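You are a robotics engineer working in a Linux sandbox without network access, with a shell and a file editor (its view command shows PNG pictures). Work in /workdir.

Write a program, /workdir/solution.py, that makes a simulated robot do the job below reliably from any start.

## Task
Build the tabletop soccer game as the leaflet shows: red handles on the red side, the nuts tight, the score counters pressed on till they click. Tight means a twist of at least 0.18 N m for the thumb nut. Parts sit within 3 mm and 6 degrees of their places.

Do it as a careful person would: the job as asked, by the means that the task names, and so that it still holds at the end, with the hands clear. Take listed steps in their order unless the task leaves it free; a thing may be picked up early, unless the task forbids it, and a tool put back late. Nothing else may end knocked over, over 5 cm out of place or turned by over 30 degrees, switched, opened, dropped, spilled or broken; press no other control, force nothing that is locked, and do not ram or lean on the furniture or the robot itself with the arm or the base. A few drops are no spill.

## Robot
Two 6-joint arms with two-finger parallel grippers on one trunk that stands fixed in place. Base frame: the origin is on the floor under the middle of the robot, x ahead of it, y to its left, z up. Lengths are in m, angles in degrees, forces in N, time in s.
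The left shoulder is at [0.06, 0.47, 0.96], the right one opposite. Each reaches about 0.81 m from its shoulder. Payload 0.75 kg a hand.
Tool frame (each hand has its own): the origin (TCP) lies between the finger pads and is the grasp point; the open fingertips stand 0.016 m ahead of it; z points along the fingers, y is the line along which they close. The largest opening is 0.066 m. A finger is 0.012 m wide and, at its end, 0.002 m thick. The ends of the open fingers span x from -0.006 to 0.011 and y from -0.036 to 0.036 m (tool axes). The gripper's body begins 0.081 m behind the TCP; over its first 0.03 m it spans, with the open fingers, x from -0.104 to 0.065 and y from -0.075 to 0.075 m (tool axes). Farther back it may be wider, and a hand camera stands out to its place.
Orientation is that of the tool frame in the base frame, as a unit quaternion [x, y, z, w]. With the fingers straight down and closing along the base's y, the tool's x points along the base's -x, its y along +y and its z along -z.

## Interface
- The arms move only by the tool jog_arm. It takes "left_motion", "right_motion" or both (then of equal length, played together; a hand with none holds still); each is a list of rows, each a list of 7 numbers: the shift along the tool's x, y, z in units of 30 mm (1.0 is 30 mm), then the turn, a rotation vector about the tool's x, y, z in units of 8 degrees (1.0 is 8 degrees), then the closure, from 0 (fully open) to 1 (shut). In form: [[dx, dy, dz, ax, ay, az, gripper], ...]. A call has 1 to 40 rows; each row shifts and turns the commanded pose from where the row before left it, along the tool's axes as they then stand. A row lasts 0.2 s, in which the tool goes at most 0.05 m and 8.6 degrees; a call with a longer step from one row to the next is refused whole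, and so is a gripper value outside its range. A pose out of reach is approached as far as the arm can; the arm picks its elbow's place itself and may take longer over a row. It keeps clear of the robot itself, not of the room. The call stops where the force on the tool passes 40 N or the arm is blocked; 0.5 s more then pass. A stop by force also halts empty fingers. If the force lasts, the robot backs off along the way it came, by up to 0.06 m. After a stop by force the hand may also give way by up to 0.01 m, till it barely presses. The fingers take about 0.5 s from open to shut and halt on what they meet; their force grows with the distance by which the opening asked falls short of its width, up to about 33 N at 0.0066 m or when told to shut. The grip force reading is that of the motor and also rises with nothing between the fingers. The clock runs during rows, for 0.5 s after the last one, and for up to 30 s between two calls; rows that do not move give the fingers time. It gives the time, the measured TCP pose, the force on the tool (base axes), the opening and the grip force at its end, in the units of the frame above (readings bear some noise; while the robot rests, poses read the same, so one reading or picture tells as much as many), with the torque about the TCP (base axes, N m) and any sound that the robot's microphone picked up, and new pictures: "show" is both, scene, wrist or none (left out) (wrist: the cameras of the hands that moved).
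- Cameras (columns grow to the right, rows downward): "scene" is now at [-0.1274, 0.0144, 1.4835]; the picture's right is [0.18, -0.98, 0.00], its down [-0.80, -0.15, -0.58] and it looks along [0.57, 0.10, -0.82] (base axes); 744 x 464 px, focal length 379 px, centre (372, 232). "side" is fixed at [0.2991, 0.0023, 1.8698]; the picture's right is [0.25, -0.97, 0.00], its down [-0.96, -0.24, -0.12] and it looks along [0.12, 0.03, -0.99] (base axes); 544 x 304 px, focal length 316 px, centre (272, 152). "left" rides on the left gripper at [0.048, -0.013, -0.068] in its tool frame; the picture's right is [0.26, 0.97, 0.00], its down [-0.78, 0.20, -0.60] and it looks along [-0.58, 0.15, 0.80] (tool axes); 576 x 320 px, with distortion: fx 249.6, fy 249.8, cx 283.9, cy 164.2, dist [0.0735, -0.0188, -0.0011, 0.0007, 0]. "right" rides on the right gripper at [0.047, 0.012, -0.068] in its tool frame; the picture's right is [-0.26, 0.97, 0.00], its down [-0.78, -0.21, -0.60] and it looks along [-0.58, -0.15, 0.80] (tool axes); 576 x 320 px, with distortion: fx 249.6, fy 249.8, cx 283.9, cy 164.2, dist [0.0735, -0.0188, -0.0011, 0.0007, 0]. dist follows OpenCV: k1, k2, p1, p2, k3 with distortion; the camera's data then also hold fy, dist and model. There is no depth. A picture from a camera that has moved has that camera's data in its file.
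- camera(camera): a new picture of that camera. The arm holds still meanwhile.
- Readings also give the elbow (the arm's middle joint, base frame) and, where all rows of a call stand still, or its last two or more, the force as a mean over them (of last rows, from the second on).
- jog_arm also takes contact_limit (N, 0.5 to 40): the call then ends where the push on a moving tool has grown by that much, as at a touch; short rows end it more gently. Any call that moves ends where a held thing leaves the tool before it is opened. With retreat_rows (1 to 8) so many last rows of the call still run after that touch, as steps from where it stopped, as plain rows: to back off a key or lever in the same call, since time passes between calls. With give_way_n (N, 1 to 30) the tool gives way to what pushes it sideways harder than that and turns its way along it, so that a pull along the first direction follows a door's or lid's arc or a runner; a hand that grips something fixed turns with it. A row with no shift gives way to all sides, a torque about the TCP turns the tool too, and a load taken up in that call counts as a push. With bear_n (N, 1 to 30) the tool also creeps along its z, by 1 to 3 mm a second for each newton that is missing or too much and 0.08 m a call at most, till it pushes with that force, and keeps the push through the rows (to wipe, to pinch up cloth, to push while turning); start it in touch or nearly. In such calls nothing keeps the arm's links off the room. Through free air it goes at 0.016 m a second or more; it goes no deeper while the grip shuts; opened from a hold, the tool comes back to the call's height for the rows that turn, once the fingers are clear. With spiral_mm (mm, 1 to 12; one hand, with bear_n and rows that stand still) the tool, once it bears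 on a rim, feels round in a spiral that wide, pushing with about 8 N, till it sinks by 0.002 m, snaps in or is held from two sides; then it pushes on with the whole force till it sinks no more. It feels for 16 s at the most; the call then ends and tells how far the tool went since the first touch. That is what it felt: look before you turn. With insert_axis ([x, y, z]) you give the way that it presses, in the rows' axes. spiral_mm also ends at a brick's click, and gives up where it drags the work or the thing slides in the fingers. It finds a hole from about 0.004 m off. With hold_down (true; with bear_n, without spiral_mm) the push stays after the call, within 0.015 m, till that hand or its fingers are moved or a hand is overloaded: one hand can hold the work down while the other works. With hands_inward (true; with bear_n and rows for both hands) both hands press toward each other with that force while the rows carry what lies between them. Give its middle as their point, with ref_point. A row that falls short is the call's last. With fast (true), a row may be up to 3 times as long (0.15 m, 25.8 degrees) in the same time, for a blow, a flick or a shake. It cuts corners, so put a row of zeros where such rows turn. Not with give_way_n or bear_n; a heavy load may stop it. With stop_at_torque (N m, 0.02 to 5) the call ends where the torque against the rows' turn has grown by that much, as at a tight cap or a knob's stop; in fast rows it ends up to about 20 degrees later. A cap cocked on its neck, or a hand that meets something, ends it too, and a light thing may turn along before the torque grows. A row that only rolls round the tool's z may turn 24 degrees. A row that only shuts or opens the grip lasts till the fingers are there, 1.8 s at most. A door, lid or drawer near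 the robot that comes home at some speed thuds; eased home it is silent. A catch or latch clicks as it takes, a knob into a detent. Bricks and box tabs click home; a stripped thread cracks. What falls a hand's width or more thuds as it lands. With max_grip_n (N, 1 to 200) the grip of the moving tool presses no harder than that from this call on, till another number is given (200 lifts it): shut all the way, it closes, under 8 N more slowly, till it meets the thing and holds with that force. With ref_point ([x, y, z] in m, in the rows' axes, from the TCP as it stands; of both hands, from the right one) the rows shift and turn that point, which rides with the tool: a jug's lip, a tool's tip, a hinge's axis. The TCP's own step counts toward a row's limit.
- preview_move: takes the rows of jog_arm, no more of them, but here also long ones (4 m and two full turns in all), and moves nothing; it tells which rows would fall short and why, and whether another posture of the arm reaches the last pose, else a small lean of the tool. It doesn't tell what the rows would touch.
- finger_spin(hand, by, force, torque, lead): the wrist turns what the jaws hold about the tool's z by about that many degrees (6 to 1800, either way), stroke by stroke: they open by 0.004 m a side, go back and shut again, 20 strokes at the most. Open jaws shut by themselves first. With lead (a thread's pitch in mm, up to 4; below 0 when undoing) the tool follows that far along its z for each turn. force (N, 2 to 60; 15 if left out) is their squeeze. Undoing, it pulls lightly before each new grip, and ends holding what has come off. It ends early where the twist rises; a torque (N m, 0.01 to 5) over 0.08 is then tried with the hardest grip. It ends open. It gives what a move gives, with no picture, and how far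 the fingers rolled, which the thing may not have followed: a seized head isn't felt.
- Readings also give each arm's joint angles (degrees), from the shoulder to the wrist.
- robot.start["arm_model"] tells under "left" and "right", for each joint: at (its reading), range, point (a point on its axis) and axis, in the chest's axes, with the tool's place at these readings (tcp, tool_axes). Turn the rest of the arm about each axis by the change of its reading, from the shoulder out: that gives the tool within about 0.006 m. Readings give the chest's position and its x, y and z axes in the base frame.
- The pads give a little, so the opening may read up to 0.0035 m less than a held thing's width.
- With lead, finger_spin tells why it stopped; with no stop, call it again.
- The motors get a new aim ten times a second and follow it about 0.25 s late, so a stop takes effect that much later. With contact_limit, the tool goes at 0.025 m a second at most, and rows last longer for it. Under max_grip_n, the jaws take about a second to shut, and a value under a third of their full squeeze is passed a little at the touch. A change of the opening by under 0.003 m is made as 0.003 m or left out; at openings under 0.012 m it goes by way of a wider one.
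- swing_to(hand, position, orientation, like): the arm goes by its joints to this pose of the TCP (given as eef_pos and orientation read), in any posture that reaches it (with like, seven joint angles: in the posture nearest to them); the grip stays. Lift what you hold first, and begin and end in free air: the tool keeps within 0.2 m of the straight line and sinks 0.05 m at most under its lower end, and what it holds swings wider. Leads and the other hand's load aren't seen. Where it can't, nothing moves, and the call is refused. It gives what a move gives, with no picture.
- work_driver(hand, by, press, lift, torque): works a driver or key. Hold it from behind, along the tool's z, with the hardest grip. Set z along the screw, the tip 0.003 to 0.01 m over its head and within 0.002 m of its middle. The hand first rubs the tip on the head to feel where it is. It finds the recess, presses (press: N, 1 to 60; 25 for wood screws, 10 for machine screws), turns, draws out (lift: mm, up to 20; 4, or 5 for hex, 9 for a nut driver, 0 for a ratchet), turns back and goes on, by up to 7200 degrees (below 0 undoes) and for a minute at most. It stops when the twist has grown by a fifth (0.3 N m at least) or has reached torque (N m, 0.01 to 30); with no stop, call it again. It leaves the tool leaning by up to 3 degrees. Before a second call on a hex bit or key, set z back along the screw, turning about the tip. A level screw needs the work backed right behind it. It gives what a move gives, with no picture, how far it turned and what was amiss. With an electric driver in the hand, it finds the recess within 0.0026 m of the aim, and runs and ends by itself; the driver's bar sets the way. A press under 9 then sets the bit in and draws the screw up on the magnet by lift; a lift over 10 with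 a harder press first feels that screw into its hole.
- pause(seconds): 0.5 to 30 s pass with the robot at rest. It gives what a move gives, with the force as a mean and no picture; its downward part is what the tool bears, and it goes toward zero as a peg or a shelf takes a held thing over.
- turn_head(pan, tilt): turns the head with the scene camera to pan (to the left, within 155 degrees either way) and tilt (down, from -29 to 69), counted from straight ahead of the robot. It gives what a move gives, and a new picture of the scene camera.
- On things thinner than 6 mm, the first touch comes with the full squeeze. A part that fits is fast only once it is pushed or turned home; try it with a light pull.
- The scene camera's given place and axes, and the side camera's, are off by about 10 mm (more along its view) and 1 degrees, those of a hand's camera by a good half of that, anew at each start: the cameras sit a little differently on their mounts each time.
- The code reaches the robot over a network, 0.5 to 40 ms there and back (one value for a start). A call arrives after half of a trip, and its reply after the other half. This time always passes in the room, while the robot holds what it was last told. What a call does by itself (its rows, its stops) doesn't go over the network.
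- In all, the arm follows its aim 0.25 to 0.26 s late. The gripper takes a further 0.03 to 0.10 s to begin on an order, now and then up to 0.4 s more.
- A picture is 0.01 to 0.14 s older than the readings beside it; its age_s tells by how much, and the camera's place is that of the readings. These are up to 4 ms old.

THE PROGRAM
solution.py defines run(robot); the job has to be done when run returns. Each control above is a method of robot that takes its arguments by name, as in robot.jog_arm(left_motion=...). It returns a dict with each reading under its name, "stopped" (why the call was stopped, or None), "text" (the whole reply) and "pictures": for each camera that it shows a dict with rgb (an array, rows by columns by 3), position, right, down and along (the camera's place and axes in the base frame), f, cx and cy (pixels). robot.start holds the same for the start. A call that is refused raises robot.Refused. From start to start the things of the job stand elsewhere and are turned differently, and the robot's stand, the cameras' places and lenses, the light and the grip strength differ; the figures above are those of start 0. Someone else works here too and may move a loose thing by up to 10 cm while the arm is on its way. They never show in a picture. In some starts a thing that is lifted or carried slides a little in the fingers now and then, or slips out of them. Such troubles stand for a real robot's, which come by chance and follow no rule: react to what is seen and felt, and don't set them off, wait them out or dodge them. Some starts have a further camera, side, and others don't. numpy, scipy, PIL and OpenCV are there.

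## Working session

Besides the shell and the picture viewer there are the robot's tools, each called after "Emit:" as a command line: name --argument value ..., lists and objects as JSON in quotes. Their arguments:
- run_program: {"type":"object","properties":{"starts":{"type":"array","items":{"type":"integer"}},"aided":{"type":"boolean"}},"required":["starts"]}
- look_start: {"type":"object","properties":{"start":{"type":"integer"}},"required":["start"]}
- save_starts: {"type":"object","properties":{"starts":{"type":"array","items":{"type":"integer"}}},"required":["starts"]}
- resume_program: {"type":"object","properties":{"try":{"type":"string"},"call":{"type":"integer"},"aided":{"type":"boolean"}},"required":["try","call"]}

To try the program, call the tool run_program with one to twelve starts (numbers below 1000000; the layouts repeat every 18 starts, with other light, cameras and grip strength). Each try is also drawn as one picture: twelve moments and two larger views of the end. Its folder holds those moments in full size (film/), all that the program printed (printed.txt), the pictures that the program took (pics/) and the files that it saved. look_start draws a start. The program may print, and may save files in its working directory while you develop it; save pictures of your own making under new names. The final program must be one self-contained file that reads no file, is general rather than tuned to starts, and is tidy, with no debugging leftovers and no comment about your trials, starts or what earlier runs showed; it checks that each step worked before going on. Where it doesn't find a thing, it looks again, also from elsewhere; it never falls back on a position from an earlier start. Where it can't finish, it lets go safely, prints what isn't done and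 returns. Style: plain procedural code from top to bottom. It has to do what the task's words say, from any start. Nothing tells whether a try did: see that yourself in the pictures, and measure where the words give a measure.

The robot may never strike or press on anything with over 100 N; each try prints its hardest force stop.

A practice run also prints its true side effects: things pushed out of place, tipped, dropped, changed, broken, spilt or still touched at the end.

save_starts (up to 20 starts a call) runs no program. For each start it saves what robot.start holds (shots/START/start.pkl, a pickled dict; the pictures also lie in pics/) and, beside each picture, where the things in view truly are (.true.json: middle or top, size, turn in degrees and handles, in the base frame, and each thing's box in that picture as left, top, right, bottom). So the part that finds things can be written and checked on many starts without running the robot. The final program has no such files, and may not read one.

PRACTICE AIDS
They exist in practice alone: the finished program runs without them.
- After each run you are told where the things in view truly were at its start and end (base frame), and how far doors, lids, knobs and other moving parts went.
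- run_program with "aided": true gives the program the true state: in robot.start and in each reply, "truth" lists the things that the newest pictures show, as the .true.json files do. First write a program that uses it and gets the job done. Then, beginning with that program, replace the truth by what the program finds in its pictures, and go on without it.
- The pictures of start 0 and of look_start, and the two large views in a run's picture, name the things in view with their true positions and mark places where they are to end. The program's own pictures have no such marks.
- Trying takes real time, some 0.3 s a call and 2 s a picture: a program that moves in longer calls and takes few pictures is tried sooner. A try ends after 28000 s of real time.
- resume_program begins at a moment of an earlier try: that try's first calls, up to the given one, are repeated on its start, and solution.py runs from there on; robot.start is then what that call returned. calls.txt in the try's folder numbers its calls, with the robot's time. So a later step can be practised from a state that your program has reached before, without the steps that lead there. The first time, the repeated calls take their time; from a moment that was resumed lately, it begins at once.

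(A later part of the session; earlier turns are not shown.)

```bash
cd /workdir; cat src/c_vision.py src/d_parts.py
```

```text
# ---------------------------------------------------------------- pictures

def view_of(picture):
    """A picture without distortion, with its camera's matrix K and given pose T."""
    K = np.array([[picture["f"], 0, picture["cx"]], [0, picture.get("fy", picture["f"]), picture["cy"]], [0, 0, 1.0]])
    rgb = picture["rgb"].astype(np.float32)
    hidden = np.zeros(rgb.shape[:2], bool)
    if "dist" in picture:
        u, v = cv2.initUndistortRectifyMap(K, np.array(picture["dist"]), None, K, rgb.shape[1::-1], cv2.CV_32F)
        rgb = cv2.remap(rgb, u, v, cv2.INTER_CUBIC, borderMode=cv2.BORDER_REPLICATE).clip(0, 255)
        hidden = (u < 2) | (v < 2) | (u > rgb.shape[1] - 3) | (v > rgb.shape[0] - 3)
    hidden[:2] = hidden[-2:] = hidden[:, :2] = hidden[:, -2:] = True
    left, _, right = np.linalg.svd(np.c_[picture["right"], picture["down"], picture["along"]])
    return dict(K=K, rgb=rgb, hidden=hidden, T=pose(picture["position"], left @ right), white=np.ones(3), layers={})


def project(view, points):
    """Pixels of points in the camera's frame."""
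    K = view["K"]
    return points[..., :2] / np.maximum(points[..., 2:], 1e-3) * K[[0, 1], [0, 1]] + K[:2, 2]


def rays_of(view, pixels):
    K, pixels = view["K"], np.asarray(pixels, float)
    return np.concatenate([(pixels - K[:2, 2]) / K[[0, 1], [0, 1]], np.ones(pixels.shape[:-1] + (1,))], -1)


def on_plane(view, pixels, z):
    """Where the pixels' rays meet the level plane at height z."""
    d = rays_of(view, pixels) @ view["T"][:3, :3].T
    return view["T"][:3, 3] + d * (z - view["T"][2, 3]) / np.minimum(d[..., 2:], -1e-3)


def at_pixels(image, pixels, *layer):
    u = np.clip(pixels[..., 0] + 0.5, 0, image.shape[-1] - 1).astype(int)
    v = np.clip(pixels[..., 1] + 0.5, 0, image.shape[-2] - 1).astype(int)
    return image[layer + (v, u)]


def between_pixels(image, pixels):
    pixels = pixels.astype(np.float32)
    return cv2.remap(image, pixels[..., 0], pixels[..., 1], cv2.INTER_LINEAR, borderMode=cv2.BORDER_REPLICATE)


def white_of(views):
    """A camera's colour cast, from the grey table top."""
    greys = [np.ones((20, 3))]
    for view in views:
        rgb = cv2.blur(view["rgb"], (5, 5))[::4, ::4]
        spots = on_plane(view, np.mgrid[:view["rgb"].shape[0]:4, :view["rgb"].shape[1]:4][::-1].transpose(1, 2, 0), TABLE)
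        top = rgb.max(2)
        grey = (top > 70) & (top < 245) & (rgb.min(2) > 0.72 * top) & ~view["hidden"][::4, ::4]
        grey &= (np.abs(spots[..., 0] - 0.55) < 0.25) & (np.abs(spots[..., 1]) < 0.6)
        greys.append(rgb[grey] / rgb[grey].mean(1, keepdims=True))
    return np.median(np.vstack(greys), 0)


def colour_maps(view):
    """For each of COLOURS, how much each pixel looks like it (0 to 1)."""
    rgb = cv2.GaussianBlur(view["rgb"], (0, 0), 0.6) / view["white"].astype(np.float32) / 255 + 0.01
    hue, sat, value = cv2.split(cv2.cvtColor(rgb, cv2.COLOR_RGB2HSV))
    hue = (hue + 60) % 360 - 60

    def band(a, b, c, d):
        return ramp(hue, a, b) * ramp(hue, d, c) * ramp(value, 0.06, 0.14)

    return [band(-30, -15, 8, 15) * ramp(sat, 0.35, 0.55),
            band(185, 200, 235, 255) * ramp(sat, 0.25, 0.42),
            band(35, 41, 60, 70) * ramp(sat, 0.52, 0.66),
            band(65, 85, 150, 170) * ramp(sat, 0.2, 0.38),
            band(8, 14, 27, 33) * ramp(sat, 0.4, 0.55),
            band(22, 29, 46, 56) * ramp(sat, 0.2, 0.32) * ramp(sat, 0.7, 0.58),
            band(15, 28, 60, 75) * ramp(sat, 0.04, 0.1) * ramp(sat, 0.38, 0.26) * ramp(value, 0.22, 0.38),
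            ramp(value, 0.42, 0.22) * ramp(sat * value, 0.11, 0.05),
            np.zeros_like(hue)]


def layers(view, blur):
    """The colour maps and the edge strength in eight directions (0 to 255), smeared over about `blur` pixels."""
    if 0 not in view["layers"]:
        smooth = cv2.GaussianBlur(np.sqrt(view["rgb"] + 10), (0, 0), 0.7)
        gx, gy = cv2.Sobel(smooth, -1, 1, 0) / 8, cv2.Sobel(smooth, -1, 0, 1) / 8
        xx, yy, xy = (gx * gx).sum(2), (gy * gy).sum(2), (gx * gy).sum(2)
        strength = ramp(np.sqrt(xx + yy), 0.12, 0.6)
        angle = np.arctan2(2 * xy, xx - yy) / 2
        maps = colour_maps(view) + [strength * np.cos(angle - k * np.pi / 8) ** 8 for k in range(8)]
        view["layers"][0] = [(255 * layer).astype(np.uint8) for layer in maps]
    if blur not in view["layers"]:
        shown = ~view["hidden"]
        gains = [1] * len(COLOURS) + [0.75 + 0.5 * blur] * 8
        view["layers"][blur] = np.array([cv2.convertScaleAbs(cv2.GaussianBlur(layer * shown, (0, 0), blur), alpha=gain) * shown
                                         for layer, gain in zip(view["layers"][0], gains)])
    return view["layers"][blur]


def shade(view, mask, points, value):
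    """Paints the convex shape of points (camera frame) into a mask."""
    if points[:, 2].min() > 0.01:
        cv2.fillConvexPoly(mask, cv2.convexHull(np.rint(project(view, points)).astype(np.int32)), value)


def in_sight(view, points, blockers):
    """Which points (camera frame) lie in the open picture and behind none of the blockers (solid, pose in the camera)."""
    clear = (points[:, 2] > 0.02) & ~at_pixels(view["hidden"], project(view, points))
    for model, C in blockers:
        if clear.any():
            clear[clear] = cast(model, C, points[clear] / points[clear, 2:])[0] > points[clear, 2] - 1.5 * MM
    return clear


def outline(view, model, C, blockers=(), most=500):
    """The solid's visible edge points: places (its own frame), normals in the picture, and the colours on both sides."""
    sight = model["p"] - inverse(C)[:3, 3]
    front1, front2 = (model["n1"] * sight).sum(1) < 0, (model["n2"] * sight).sum(1) < 0
    crease = (model["n1"] * model["n2"]).sum(1) < 0.75
    chosen = np.flatnonzero((front1 != front2) | (front1 & crease))
    chosen = chosen[in_sight(view, apply(C, model["p"][chosen]), ())]
    if len(chosen) > 2 * most:
        chosen = chosen[np.linspace(0, len(chosen) - 1, 2 * most).astype(int)]
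    points = apply(C, model["p"][chosen])
    pixels = project(view, points)
    along = project(view, points + model["tangent"][chosen] @ C[:3, :3].T * 1e-4) - pixels
    normals = np.c_[-along[:, 1], along[:, 0]] / (length(along)[:, None] + 1e-12)
    depth1, colour1, face1 = cast(model, C, rays_of(view, pixels - 0.25 * normals))
    depth2, colour2, face2 = cast(model, C, rays_of(view, pixels + 0.25 * normals))
    real = np.abs(np.minimum(depth1, depth2) - points[:, 2]) < MM + 0.006 * points[:, 2]
    real &= (colour1 != colour2) | ((face1 * face2).sum(1) < 0.75)
    real[real] = in_sight(view, points[real], blockers)
    p, tangent, n1, n2, radius = (model[key][chosen[real]] for key in ("p", "tangent", "n1", "n2", "radius"))
    outward = np.cross(tangent, sight[chosen[real]])
    outward = np.where((front1 != front2)[chosen[real], None], outward * (outward * (n1 + n2)).sum(1, keepdims=True), n1 + n2)
    inset = outward / (length(outward)[:, None] + 1e-15) - (n1 + n2) / (1 + (n1 * n2).sum(1, keepdims=True).clip(0, 1))
    return p + radius * inset, normals[real], colour1[real], colour2[real]


def template(view, model, C, blockers=(), most=150):
    """Points of the solid (its own frame) with the layer that each should show, and weights."""
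    places, normals, colour1, colour2 = outline(view, model, C, blockers, most)
    if len(places) < 8:
        return None
    points = apply(C, places)
    pixels = project(view, points)
    low, high = pixels.min(0), pixels.max(0)
    spots = rays_of(view, low + (high - low) * (np.arange(2 * most)[:, None] * [0.7548777, 0.5698403] % 1))
    depth, colour, _ = cast(model, C, spots)
    inner = (colour >= 0) & (colour != COLOURS.index("other"))
    spots, colour = spots[inner] * depth[inner, None], colour[inner]
    inner = in_sight(view, spots, blockers)
    spots, colour = spots[inner], colour[inner]
    border = colour1 != colour2
    direction = np.round(np.arctan2(normals[:, 1], normals[:, 0]) / (np.pi / 8)).astype(int) % 8
    edge_weight = np.where(border, 1, 0.4)
    parts = [(points, len(COLOURS) + direction, 0.5 * edge_weight / edge_weight.sum()),
             (spots, colour, np.full(len(spots), 0.3 / max(len(spots), 1)))]
    share = 0.2 / max(((colour1 >= 0) & border).sum() + ((colour2 >= 0) & border).sum(), 1)
    for own, side in ((colour1, -1), (colour2, 1)):
        k = border & (own >= 0)
        for sign in (1, -1):
            beside = rays_of(view, pixels[k] + 1.5 * side * sign * normals[k]) * points[k, 2:]
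            parts.append((beside, own[k], np.full(k.sum(), sign * share)))
    points, layer, weight = (np.concatenate(column) for column in zip(*parts))
    return apply(inverse(C), points), layer, weight


def rating(view, pattern, poses, blur):
    """How well the template fits at each pose (in the camera): about 0.8 for a clean match, 0.2 for none."""
    places, layer, weight = pattern
    stack = layers(view, blur)
    _, rows, columns = stack.shape
    lenses = ((view["K"] + [[0, 0, 0.5], [0, 0, 0.5], [0, 0, 0]]) @ poses[:, :3]).astype(np.float32)
    points = np.vstack([places.T, np.ones(len(places))]).astype(np.float32)
    fits = []
    for part in np.array_split(lenses, len(lenses) // 200 + 1):
        depth = np.maximum(part[:, 2] @ points, 1e-3)
        u = (part[:, 0] @ points / depth).clip(0, columns - 1).astype(np.int32)
        v = (part[:, 1] @ points / depth).clip(0, rows - 1).astype(np.int32)
        fits.append(stack.take(v * columns + u + (layer * rows * columns).astype(np.int32)) @ weight.astype(np.float32))
    return np.concatenate(fits) / 255


def search(view, model, T, spread, blockers=(), tries=500, rounds=2):
    """The best matching pose near T; the matrix `spread` turns unit noise into nudges."""
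    eye = inverse(view["T"])
    blockers = [(m, eye @ B) for m, B in blockers]
    random = np.random.default_rng(0)
    middle, cover, best = np.zeros(6), np.eye(6), 0.0
    scale = view["K"][0, 0] * MM / max((eye @ T)[2, 3], 0.05)
    blurs = [b for b in (8, 4, 2) if b <= 0.6 * scale * spread[0, 0]] + [1]
    for blur in blurs:
        pattern = template(view, model, eye @ nudged(T, spread @ middle), blockers)
        if pattern is None:
            return T, 0.0
        for _ in range(rounds):
            x = middle + random.standard_normal((tries, 6)) @ np.linalg.cholesky(cover).T
            x[0] = middle
            fit = rating(view, pattern, eye @ nudged(T, x @ spread.T), blur)
            top = np.argsort(0.002 * (x * x).sum(1) - fit)[:tries // 20]
            middle, best = x[top[0]], fit[top[0]]
            cover = 1.3 * (x[top] - middle).T @ (x[top] - middle) / len(top) + 0.1 * cover
    return nudged(T, spread @ middle), best


def nearest_edges(view, pixels, normals, colour1, colour2, reach):
    """How far along its normal the picture's edge lies from each pixel, and how clear it is."""
    steps = np.arange(-reach - 1.5, reach + 1.51, 0.5)
    lines = pixels[:, None] + steps[:, None] * normals[:, None]
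    sideways = np.c_[normals[:, 1], -normals[:, 0]][:, None]
    profile = sum(between_pixels(view["rgb"], lines + k * sideways) for k in (-1, 0, 1)) / 3
    change = length(profile[:, 4:] - profile[:, :-4])
    stack, steps = layers(view, 1), steps[2:-2]
    agreement = 0
    for colour, sign in ((colour1, -1), (colour2, 1)):
        shown = at_pixels(stack, lines, colour[:, None]) / 255 * ((colour >= 0) & (colour1 != colour2))[:, None]
        agreement = agreement + sign * (shown[:, 4:] - shown[:, :-4])
    peak = (change > np.roll(change, 1, 1)) & (change >= np.roll(change, -1, 1)) & (change > 8)
    peak[:, [0, -1]] = False
    peak &= ~at_pixels(view["hidden"], lines[:, 2:-2])
    merit = peak * np.sqrt(np.minimum(change, 80)) * np.exp(1.5 * agreement - (steps / reach) ** 2)
    row, best = np.arange(len(pixels)), merit.argmax(1).clip(1, len(steps) - 2)
    a, b, c = change[row, best - 1], change[row, best], change[row, best + 1]
    offset = steps[best] + 0.25 * (a - c) / np.minimum(a - 2 * b + c, -1e-6)
    return offset, np.where(merit.max(1) > 0, np.minimum(b / 30, 1), 0)


def edge_terms(view, model, T, blockers, reach):
    """Edge offsets (pixels), their weights and how they change with a nudge of T."""
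    eye = inverse(view["T"])
    places, normals, colour1, colour2 = outline(view, model, eye @ T, [(m, eye @ B) for m, B in blockers])
    if not len(places):
        return np.zeros((0, 6)), np.zeros(0), np.zeros(0)
    points = apply(eye @ T, places)
    pixels = project(view, points)
    offset, weight = nearest_edges(view, pixels, normals, colour1, colour2, reach)
    pull = np.c_[normals, -(normals * points[:, :2]).sum(1) / points[:, 2]] * view["K"][0, 0] / points[:, 2:]
    pull = pull @ eye[:3, :3]
    _, cell, crowd = np.unique((pixels // 6) @ [1, 4096], return_inverse=True, return_counts=True)
    weight = weight * np.where(colour1 == colour2, 0.5, 1) / crowd[cell]
    return np.c_[pull * MM, np.cross(places @ T[:3, :3].T, pull) * DEG], offset, weight


def refine(views, model, T, spread, blockers=(), expected=None, reaches=(3, 2, 1.5, 1.5)):
    """Fits the solid's edges to the pictures. Gives the pose, the share of edges met and the pose's information matrix."""
    expected = T if expected is None else expected
    prior = np.linalg.inv(spread @ spread.T)
    for reach in reaches:
        J, offset, clarity = (np.concatenate(c) for c in zip(*[edge_terms(v, model, T, blockers, reach) for v in views]))
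        if len(offset) < 8:
            return T, 0.0, prior
        x, back = np.zeros(6), nudge_between(T, expected)
        for width in (reach, 0.6 * reach, 0.4 * reach, 0.4 * reach):
            weight = 2 * clarity / (1 + ((offset - J @ x) / width) ** 2) ** 2
            information = J.T @ (J * weight[:, None]) + prior
            x = np.linalg.solve(information, J.T @ (weight * offset) + prior @ back)
        met = np.mean((np.abs(offset - J @ x) < 0.8) & (clarity > 0))
        T = nudged(T, x)
    return T, met, information


# ---------------------------------------------------------------- the parts of the game (mm)

def bead(radius, half_length, axis, at):
    return lathe([(half_length * np.sin(a), radius * np.cos(a)) for a in np.array([-70, -25, 25, 70]) * DEG], axis, at, 10)


def box_solid():
    """+x is the blue end and +y the blue side."""
    pieces = [("brown", block(-167, 167, -87, 87, 0, 10)), ("green", block(-125, 125, -75, 75, 9, 10.05)),
              ("other", block(-0.8, 0.8, -75, 75, 9, 10.1))]
    for s, colour in ((1, "blue"), (-1, "red")):
        pieces += [("other", block(s * 87.5, s * 125, -35, 35, 9, 10.1)), (colour, block(s * 89, s * 123.5, -33.5, 33.5, 9, 10.15)),
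                   (colour, block(-133, 133, s * 76, s * 87.1, 18, 40.5)), ("yellow", block(-137, 137, s * 75, s * 87, 10, 52))]
        cuts = [-137, -95, -32, 32, 95, 137]
        for k in range(5):
            left, right = k > 0, k < 4
            a, b = cuts[k] + 4.6 * left, cuts[k + 1] - 4.6 * right
            side = [(a, 51), (a, 62), (a + 3 * left, 68), (b - 3 * right, 68), (b, 62), (b, 51)]
            pieces.append(("yellow", prism(side, 1, s * 75, s * 87)))
        for t in (1, -1):
            pieces += [("yellow", block(s * a, s * b, t * c, t * d, 10, 68))
                       for a, b, c, d in ((125, 137, 41, 76), (125, 128.6, 36, 42), (133.4, 137, 36, 42))]
            pieces.append(("other", lathe([(67, 2.9), (87.6, 2.9), (89, 2.1)], at=(s * 125, t * 81, 0), sides=12)))
    return solid(pieces)


def goal_solid(colour):
    """Open toward -x, with a tongue on each side and two pegs on its roof."""
    pieces = [(colour, block(0, 38, -35, 35, 58, 64)), (colour, block(35, 38, -35, 35, 0, 63)),
              ("other", block(34.8, 37, -31, 31, 0.05, 58))]
    for s in (1, -1):
        pieces += [(colour, block(0, 38, s * 31, s * 35, 0, 63)), (colour, block(4, 8, s * 34, s * 40, 0, 58)),
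                   (colour, lathe([(63, 3), (70.5, 3), (71, 2.5)], at=(19, s * 17, 0), sides=12))]
    return solid(pieces, rounding=1)


def rod_solid(colour, players):
    """The shaft lies along y, with the handle at -y."""
    pieces = [("black", lathe([(-109, 4), (111, 4)], 1, sides=12)),
              (colour, lathe([(-108, 9.6), (-142, 10.3), (-151, 8.8), (-154, 5.8)], 1, sides=12))]
    pieces += [("black", lathe([(y - 4, 7), (y + 4, 7)], 1, sides=12)) for y in (-55, 55)]
    for y in players:
        pieces += [("other", bead(6, 6, 2, (0, y, 14))), (colour, block(-5.5, 5.5, y - 8, y + 8, -10, 9)),
                   ("other", block(-5.3, 5.3, y - 7.9, y + 7.9, -21, -9)), (colour, block(-2.7, 2.7, y - 4.5, y + 4.5, -34, -20)),
                   ("black", block(-4, 4, y - 6.5, y + 6.5, -42, -33))]
    return solid(pieces)


def rail_solid():
    return solid([("brown", block(-139, 139, -10, 10, 0, 12))]
                 + [("other", lathe([(-0.05, 3.9), (12.05, 3.9)], at=(x, 0, 0), sides=12)) for x in (-125, 125)], rounding=0.8)


def nut_solid():
    return solid([("black", lathe([(4, 13.4), (15, 13.4)])), ("black", lathe([(0, 8), (5, 8)], sides=12)),
                  ("other", lathe([(-0.05, 3.4), (15.05, 3.4)], sides=12))], rounding=0.8)


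def counter_solid(colour):
    pieces = [("cream", block(-8, 8, -30, 30, 0, 9))] + [(colour, bead(7.3, 4.2, 1, (0, k * 9.2, 20))) for k in range(-2, 3)]
    for s in (1, -1):
        pieces += [("cream", block(-8, 8, s * 26, s * 30, 8, 28)), ("other", lathe([(-0.05, 3.6), (9.05, 3.6)], at=(0, s * 17, 0), sides=10))]
    return solid(pieces)


def board_solid():
    return solid([("tan", block(-130, 130, -165, 165, 0, 8))] + [("tan", block(25, 125, y - 5, y + 5, 7, 16)) for y in (-75, 75)], 4)


def rack_solid():
    return solid([("tan", block(-115, 115, -150, 150, 0, 8))] + [("tan", block(-108, 108, y - 5, y + 5, 7, 64)) for y in (-71, 89)], 4)


def finger_section(z, width):
    """The corners of one finger's cross-section at this place along the tool, with the fingers `width` apart."""
    k = (16 - z) / 36
    return np.array([[x, width / MM / 2 + y, z] for x in (-2.5 - 12.4 * k, 7.5 + 7.5 * k) for y in (3.45 * k, min(1.5 + 15.8 * k, 42))])


def finger_pieces(width, back):
    return [("black", np.vstack([finger_section(16, width), finger_section(back, width)]) * [1, s, 1]) for s in (1, -1)]


def resting(model, turns):
    """The poses in which the solid, turned in these ways, lies on the plane z = 0."""
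    return [shift(z=-apply(R, np.vstack(model["corners"]))[:, 2].min()) @ R for R in turns]


THINGS = {}


def add_thing(name, kind, model, colour, anchor, grain, rests):
    """A thing shows `colour` at its point `anchor`, and is searched for on a grid of `grain` mm. T is its pose, once seen.
    It is `checked` once a hand's camera has seen it there, `fast` when tight or clicked home, and `fitted` when its step is done."""
    corners = np.vstack(model["corners"])
    THINGS[name] = dict(name=name, kind=kind, model=model, colour=COLOURS.index(colour), anchor=np.array(anchor) * MM, grain=grain,
                        rests=rests, corners=corners, middle=(corners.min(0) + corners.max(0)) / 2, T=None,
                        checked=False, fast=False, fitted=False, misses=0, facing=0.15 * UP * (kind == "nut"))


def list_things():
    THINGS.clear()
    level = np.eye(4)
    add_thing("box", "box", box_solid(), "green", (0, 0, 10), 12, [level])
    add_thing("board", "tray", board_solid(), "tan", (0, 0, 8), 14, [level])
    add_thing("rack", "tray", rack_solid(), "tan", (0, -110, 8), 14, [level])
    for colour in ("red", "blue"):
        model = goal_solid(colour)
        add_thing(colour + " goal", "goal", model, colour, (19, 0, 61), 6,
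                  resting(model, [level, turn("y", 90), turn("y", -90), turn("x", 86), turn("x", -86)]))
    for role, players in (("striker", (-30, 30)), ("keeper", (0,))):
        for colour in ("red", "blue"):
            model = rod_solid(colour, players)
            add_thing("%s %s rod" % (colour, role), "rod", model, colour, (0, -130, 0), 6,
                      [shift(z=50 * MM)] + resting(model, [turn("x", 14), turn("y", 90), turn("y", -90)]))
    for number in (1, 2):
        model = rail_solid()
        add_thing("rail %d" % number, "rail", model, "brown", (0, 0, 6), 6, resting(model, [level, turn("x", 90)]))
    for colour in ("red", "blue"):
        model = counter_solid(colour)
        add_thing(colour + " counter", "counter", model, colour, (0, 0, 20), 4, resting(model, [level, turn("y", 90), turn("y", 180)]))
    for number in (1, 2, 3, 4):
        model = nut_solid()
        add_thing("nut %d" % number, "nut", model, "black", (0, 0, 9), 4, resting(model, [turn("y", a) for a in (0, 22, 42, 90, 180)]))


def middle_of(thing, T=None):
    return apply(thing["T"] if T is None else T, thing["middle"])


def levelled(T):
    return shift(*T[:2, 3], TABLE) @ turn("z", yaw_of(T))


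def others(*but):
    """The things whose places on the table are known."""
    return [thing for thing in THINGS.values() if thing["T"] is not None and not any(thing is b for b in but)]


def is_fixture(thing):
    return thing["fitted"] or thing["kind"] in ("box", "tray")


def fixtures(*but):
    return [thing for thing in others(*but) if is_fixture(thing)]


def loose(*but):
    return [thing for thing in others(*but) if not is_fixture(thing)]


def place(thing, T):
    """Notes a new pose of the thing (None: it is lost). What is fitted to the box goes along with it."""
    thing["T"] = T
    if thing["kind"] == "box":
        if T is not None:
            STATE["blue end"] = T[:3, 0]
        for part in THINGS.values():
            if part["fitted"]:
                part["T"] = None if T is None else T @ part["seat"]


def blockers(things):
    return [(thing["model"], thing["T"]) for thing in things]


def doubt(thing, T, mm):
    """A spread for the thing's pose (a matrix): shifts, and turns about its own axes, that move it by about `mm`."""
    radii = np.array([length(np.delete(thing["corners"] - thing["middle"], k, 1)).max() for k in range(3)])
    spread = np.eye(6) * mm
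    most = dict(nut=(20, 20, 0.1), rail=(4, 20, 20)).get(thing["kind"], 20)
    spread[3:, 3:] = T[:3, :3] * np.minimum(mm * MM / radii / DEG, most)
    return spread


# ---------------------------------------------------------------- a map of heights over the table

CELL = 2 * MM
MAP_CORNER, MAP_SIZE = np.array([0.1, -0.8]), (400, 850)


def cells_of(points):
    index = np.rint((points[..., :2] - MAP_CORNER) / CELL).astype(int)
    return index[..., 0].clip(0, MAP_SIZE[0] - 1), index[..., 1].clip(0, MAP_SIZE[1] - 1)


def heights_of(things):
    heights = np.full(MAP_SIZE, TABLE, np.float32)
    for thing in things:
        if thing.get("mapped") is not thing["T"]:
            i, j = cells_of(apply(thing["T"], thing["corners"]))
            patch = np.s_[i.min():i.max() + 1, j.min():j.max() + 1]
            spots = MAP_CORNER + CELL * np.moveaxis(np.mgrid[patch], 0, -1)
            above = np.r_[middle_of(thing)[:2], TABLE + 20]
            rays = np.c_[(spots.reshape(-1, 2) - above[:2]) / 20, -np.ones(spots[..., 0].size)]
            depth = np.concatenate([cast(thing["model"], shift(*-above) @ thing["T"], part)[0] for part in np.array_split(rays, len(rays) // 2000 + 1)])
            thing.update(mapped=thing["T"], patch=patch, top=(above[2] - depth).reshape(spots.shape[:2]))
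        heights[thing["patch"]] = np.maximum(heights[thing["patch"]], thing["top"])
    return heights


def widened(heights, mm):
    size = 2 * round(mm * MM / CELL) + 1
    return cv2.dilate(heights, cv2.getStructuringElement(cv2.MORPH_ELLIPSE, (size, size)))
```

```bash
cd /workdir; cat src/e_seeing.py
```

```text
# ---------------------------------------------------------------- finding things

TABLE_RIM = 12 * MM
LEAST_FIT = dict(box=0.4, tray=0.45, goal=0.52, rod=0.3, rail=0.45, counter=0.33, nut=0.43)  # in the head's camera
LEAST_SCORE = dict(box=1.05, tray=0.9, goal=1.2, rod=1.0, rail=1.2, counter=1.0, nut=1.36)   # in a hand's camera
FACES = dict(goal=(0, "z"), nut=(2, "x"))  # the axis that tells the part's front, and that of the half turn which reverses it


def nearest_blur(pixels):
    return min((1, 2, 4, 8), key=lambda blur: abs(np.log(blur / pixels)))


def without_others(view, thing):
    """The view with blanks for the other loose things, and for whatever has the thing's colour on the fixed ones."""
    blank = np.zeros(view["hidden"].shape, np.uint8)
    for other in fixtures(thing) + loose(thing):
        for colour, corners in zip(other["model"]["colours"], other["model"]["corners"]):
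            if other["kind"] != "tray" or thing["kind"] == "tray":
                shade(view, blank, apply(inverse(view["T"]) @ other["T"], corners), int(colour == thing["colour"] or not is_fixture(other)))
    layers(view, 1)
    return dict(view, hidden=view["hidden"] | (blank > 0), layers={0: view["layers"][0]})


def guesses(view, thing, spots):
    """Rough poses at which the thing might rest with its anchor over one of the spots, best first."""
    eye, grain = inverse(view["T"]), thing["grain"] * MM
    hiding = [(other["model"], eye @ other["T"]) for other in fixtures(thing)]
    distance = np.median(apply(eye, spots)[:, 2])
    blur = nearest_blur(0.7 * grain * view["K"][0, 0] / distance)
    coloured = layers(view, blur)[thing["colour"]]
    if thing["kind"] == "tray":
        coloured = cv2.dilate(coloured, np.ones((6 * blur, 6 * blur)))
    found = []
    for rank, rest in enumerate(thing["rests"]):
        anchor = apply(rest, thing["anchor"])
        seeds = spots + UP * anchor[2]
        seeds = seeds[at_pixels(coloured, project(view, apply(eye, seeds))) > 64]
        seeds = seeds[in_sight(view, apply(eye, seeds + UP * 3 * MM), hiding if thing["kind"] != "tray" else ())]
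        radius = length(apply(rest, thing["corners"])[:, :2] - anchor[:2]).max()
        count = int(np.ceil(30 * DEG * radius / (1.5 * grain)))
        fine_turns = (np.arange(count) - (count - 1) / 2) * 30 / count
        regions = np.floor(seeds[:, :2] / (0.3 * distance)) @ [1, 1000]
        for region in np.unique(regions):
            group = seeds[regions == region]
            for yaw in range(0, 360, 30):
                about = turn("z", yaw) @ shift(*-anchor) @ rest
                pattern = template(view, thing["model"], eye @ pose(group.mean(0)) @ about, most=50)
                if pattern is not None:
                    poses = (pose(group)[:, None] @ turn("z", fine_turns) @ about).reshape(-1, 4, 4)
                    fit = rating(view, pattern, eye @ poses, blur)
                    found.append((fit.max(), poses[fit.argmax()], 0.03 * (rank > 0)))
    return [(T, handicap) for _, T, handicap in sorted(found, key=lambda item: item[2] - item[0])]


def find(view, thing, near=None, within=0.04):
    """Poses at which the thing fits the picture, anywhere on the table or near a point, each with its fit; the best first."""
    grain, eye = thing["grain"] * MM, inverse(view["T"])
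    spots = np.mgrid[STATE["front"]:STATE["front"] + 0.5:grain, STATE["right"] + 0.03:STATE["left"] - 0.03:grain, :1].reshape(3, -1).T
    spots[:, 2] = heights_of(fixtures(thing))[cells_of(spots)]
    if near is not None:
        spots = spots[length((spots - near)[:, :2]) < within]
    spots = spots[in_sight(view, apply(eye, spots + UP * 0.02), ())]
    if not len(spots):
        return []
    view = without_others(view, thing)
    tried, found = [], []
    for T, handicap in guesses(view, thing, spots):
        outline_points = apply(T, thing["corners"])
        if len(tried) < 8 and all(np.abs(outline_points - before).max() > 2.5 * grain for before in tried):
            tried.append(outline_points)
            spread = doubt(thing, T, 0.7 * thing["grain"])
            spread[2] *= min(1, 0.2 / (view["T"][2, 3] - TABLE))
            T, fit = search(view, thing["model"], T, spread, blockers(fixtures(thing)), tries=300)
            found.append((T, fit - handicap))
    found.sort(key=lambda item: -item[1])
    if thing["kind"] == "box" and found and found[0][1] > 0:
        T, fit = found[0]
        ends = [T, T @ turn("z", 180)]
        found = [(max(ends, key=lambda T: T[:3, 0] @ STATE["blue end"] if "blue end" in STATE else match(view, thing["model"], T, (), 1500)), fit)]
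    return found


def match(view, model, T, hiding, most=400):
    """How well the solid at T fits the picture."""
    eye = inverse(view["T"])
    pattern = template(view, model, eye @ T, [(m, eye @ B) for m, B in hiding], most)
    return 0.0 if pattern is None else float(rating(view, pattern, (eye @ T)[None], 1)[0])


def measure(view, thing, T, spread, hiding, widths=(0.6, 1, 1, 1, 1.5, 2, 3)):
    """The thing's pose near T by a close picture, and a score: the fit plus the share of its edges that are met."""
    model, random, results = thing["model"], np.random.default_rng(0), []
    for width in (0, *widths):
        wider = spread * max(width, 1)
        start = search(view, model, nudged(T, 0.6 * width * spread @ random.standard_normal(6)), wider, hiding)[0] if width else T
        found, met, _ = refine([view], model, start, wider, hiding, expected=T)
        score, surprise = match(view, model, found, hiding) + met, length(np.linalg.solve(spread, nudge_between(T, found)))
        results.append((score - 0.02 * surprise, found, score))
    return max(results, key=lambda result: result[0])[1:]


def least_score(thing):
    """What a close picture has to score. The bar sinks for a thing that keeps being missed."""
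    return LEAST_SCORE[thing["kind"]] - 0.04 * min(thing["misses"], 5)


def sample_points(thing, T):
    marks = thing["model"]["p"]
    return apply(T, marks[np.linspace(0, len(marks) - 1, 24).astype(int)])


def share_shown(view, thing, T):
    """The share of the thing at T that the picture shows from near enough."""
    eye = inverse(view["T"])
    points = apply(eye, sample_points(thing, T))
    hiding = [(other["model"], eye @ other["T"]) for other in others(thing) if thing["kind"] not in ("box", "tray")]
    return np.mean(in_sight(view, points, hiding) & (length(points) < 0.3 + length(thing["corners"] - thing["middle"]).max()))


def is_another(view, thing, T):
    """Whether what is seen at T is rather another part of the same kind."""
    for other in THINGS.values():
        if other is not thing and other["kind"] == thing["kind"] and other["colour"] == thing["colour"]:
            if other["checked"] and other["T"] is not None and length(middle_of(other) - middle_of(thing, T)) < 0.013:
                return True
            if thing["kind"] == "rod" and match(view, other["model"], T, ()) > match(view, thing["model"], T, ()) + 0.03:
                return True
    return False


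def way_round(view, thing, T, score):
    """A goal that is turned round, or a nut upside down, looks much the same, so the pictures' votes on that are added up.
    Gives the likelier of the two poses and its score."""
    if thing["kind"] not in FACES or score < least_score(thing) - 0.25:
        return T, score
    face, axis = FACES[thing["kind"]]
    twin = T @ pose(thing["anchor"]) @ turn(axis, 180) @ pose(-thing["anchor"])
    twin, twin_score = measure(view, thing, twin, doubt(thing, twin, 2), blockers(others(thing)), (1,))
    facing = thing["facing"] + (score - twin_score) * T[:3, face]
    thing["facing"] = facing * min(1, 0.2 / (length(facing) + 1e-9))
    if abs(score - twin_score) < 0.1 or facing @ T[:3, face] < 0: print("    way round", thing["name"], round(score, 2), round(twin_score, 2), facing @ T[:3, face] >= 0)  # DEV
    return (T, score) if facing @ T[:3, face] >= 0 else (twin, twin_score)


def recognise(view, thing, near, within):
    """Measures the thing where it was, or else searches the close picture round a point. Notes it if it is there; gives the score."""
    hiding, results = blockers(others(thing)), [(None, 0.0)]
    enough = 0.25 if is_fixture(thing) else 0.6

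    def consider(T, mm, widths):
        spread = doubt(thing, T, mm)
        if thing["kind"] == "tray":
            T, spread = levelled(T), np.diag([mm, mm, 0.5, 0.2, 0.2, 0.3 * mm])
        T, score = measure(view, thing, T, spread, hiding, widths)
        if not is_another(view, thing, T):
            results.append((T, score * ramp(share_shown(view, thing, T), 0, enough)))

    if thing["T"] is not None:
        consider(thing["T"], 2 if thing["checked"] else 5, (1, 2))
    if results[-1][1] < least_score(thing) + (0.1 if thing["checked"] else 0.3 if thing["kind"] == "box" else 9):
        if thing["kind"] == "tray" and thing["T"] is not None:
            consider(thing["T"] @ turn("z", 180), 5, (1, 2))
        else:
            for T, _ in find(view, thing, near, within):
                consider(T, 2, (1,))
        if thing["kind"] == "rod" and THINGS["box"]["T"] is not None:
            T = THINGS["box"]["T"] @ seats_of(thing)[0]
            if length((apply(T, thing["anchor"]) - near)[:2]) < within:
                consider(T, 5, (1, 2))
    T, score = way_round(view, thing, *max(results, key=lambda result: result[1]))
    if score > least_score(thing):
        if not thing["checked"] or length(middle_of(thing, T) - middle_of(thing)) > 0.005: print("    seen", thing["name"], round(score, 2), show(T), "" if thing["T"] is None else ((middle_of(thing, T) - middle_of(thing)) / MM).round())  # DEV
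        place(thing, T)
        thing["checked"] = True
    return score


def forget(thing):
    if thing["T"] is not None: print("    forget", thing["name"], show(thing["T"]))  # DEV
    place(thing, None)
    thing["checked"] = False


def take_in(view, *but):
    """Brings what is known up to date with a close picture: things that it should show, and things that are missing."""
    centre = on_plane(view, [view["K"][0, 2], 100], TABLE)
    for thing in THINGS.values():
        if thing["fitted"] or any(thing is other for other in but):
            continue
        if thing["T"] is not None and share_shown(view, thing, thing["T"]) > (0.3 if is_fixture(thing) else 0.7):
            score = recognise(view, thing, apply(thing["T"], thing["anchor"]), 0.035)
            if score < least_score(thing) - 0.25:
                thing["checked"] = False
                if not is_fixture(thing):
                    forget(thing)
        if thing["T"] is None:
            recognise(view, thing, centre, 0.18)


def find_table(view):
    """Notes the table's near and side edges, where the bright top gives way to the dark below."""
    spots = np.moveaxis(np.mgrid[0.1:0.7:2 * MM, -0.9:1.1:2 * MM, TABLE:TABLE + 1], 0, -1)[:, :, 0]
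    grey = between_pixels(view["rgb"], project(view, apply(inverse(view["T"]), spots))).min(2)
    ahead = np.median(grey[:, 275:700], 1)
    front = np.argmax((ahead[10:] - ahead[:-10])[:190]) + 5
    across = np.median(grey[front + 10:front + 110], 0)
    rise = across[10:] - across[:-10]
    STATE.update(front=spots[front, 0, 0] + TABLE_RIM, right=spots[0, np.argmax(rise[:330]) + 5, 1],
                 left=spots[0, np.argmin(rise[700:]) + 705, 1])


def scene_view():
    """A new picture of the head's camera, which stays aimed at the table."""
    view = view_of(STATE["robot"].camera(camera="scene")["pictures"]["scene"])
    view["T"] = STATE.get("head camera", view["T"])
    view["white"] = white_of([view])
    return view


def correct_head_camera(view):
    """Corrects the given pose of the head's camera by the box, whose pose the hands' cameras have measured."""
    box = THINGS["box"]
    spread = np.diag([8, 8, 8, 0.8, 0.8, 0.8])
    spread[:3, 3:] = np.cross(np.eye(3), box["T"][:3, 3] - view["T"][:3, 3]).T * 0.8 * DEG / MM
    seen, _ = (find(view, box, box["T"][:3, 3], 0.07) or [(box["T"], 0)])[0]
    seen, _ = search(view, box["model"], pose(seen[:3, 3], box["T"][:3, :3]), spread / 4)
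    seen, _, _ = refine([view], box["model"], seen, spread, expected=box["T"])
    STATE["head camera"] = view["T"] = box["T"] @ inverse(seen) @ view["T"]


def survey(view, things):
    """Searches a picture of the whole table for these things."""
    for thing in things:
        forget(thing)
        for T, fit in find(view, thing)[:1]:
            if fit > LEAST_FIT[thing["kind"]]:
                place(thing, levelled(T) if is_fixture(thing) else T)
```

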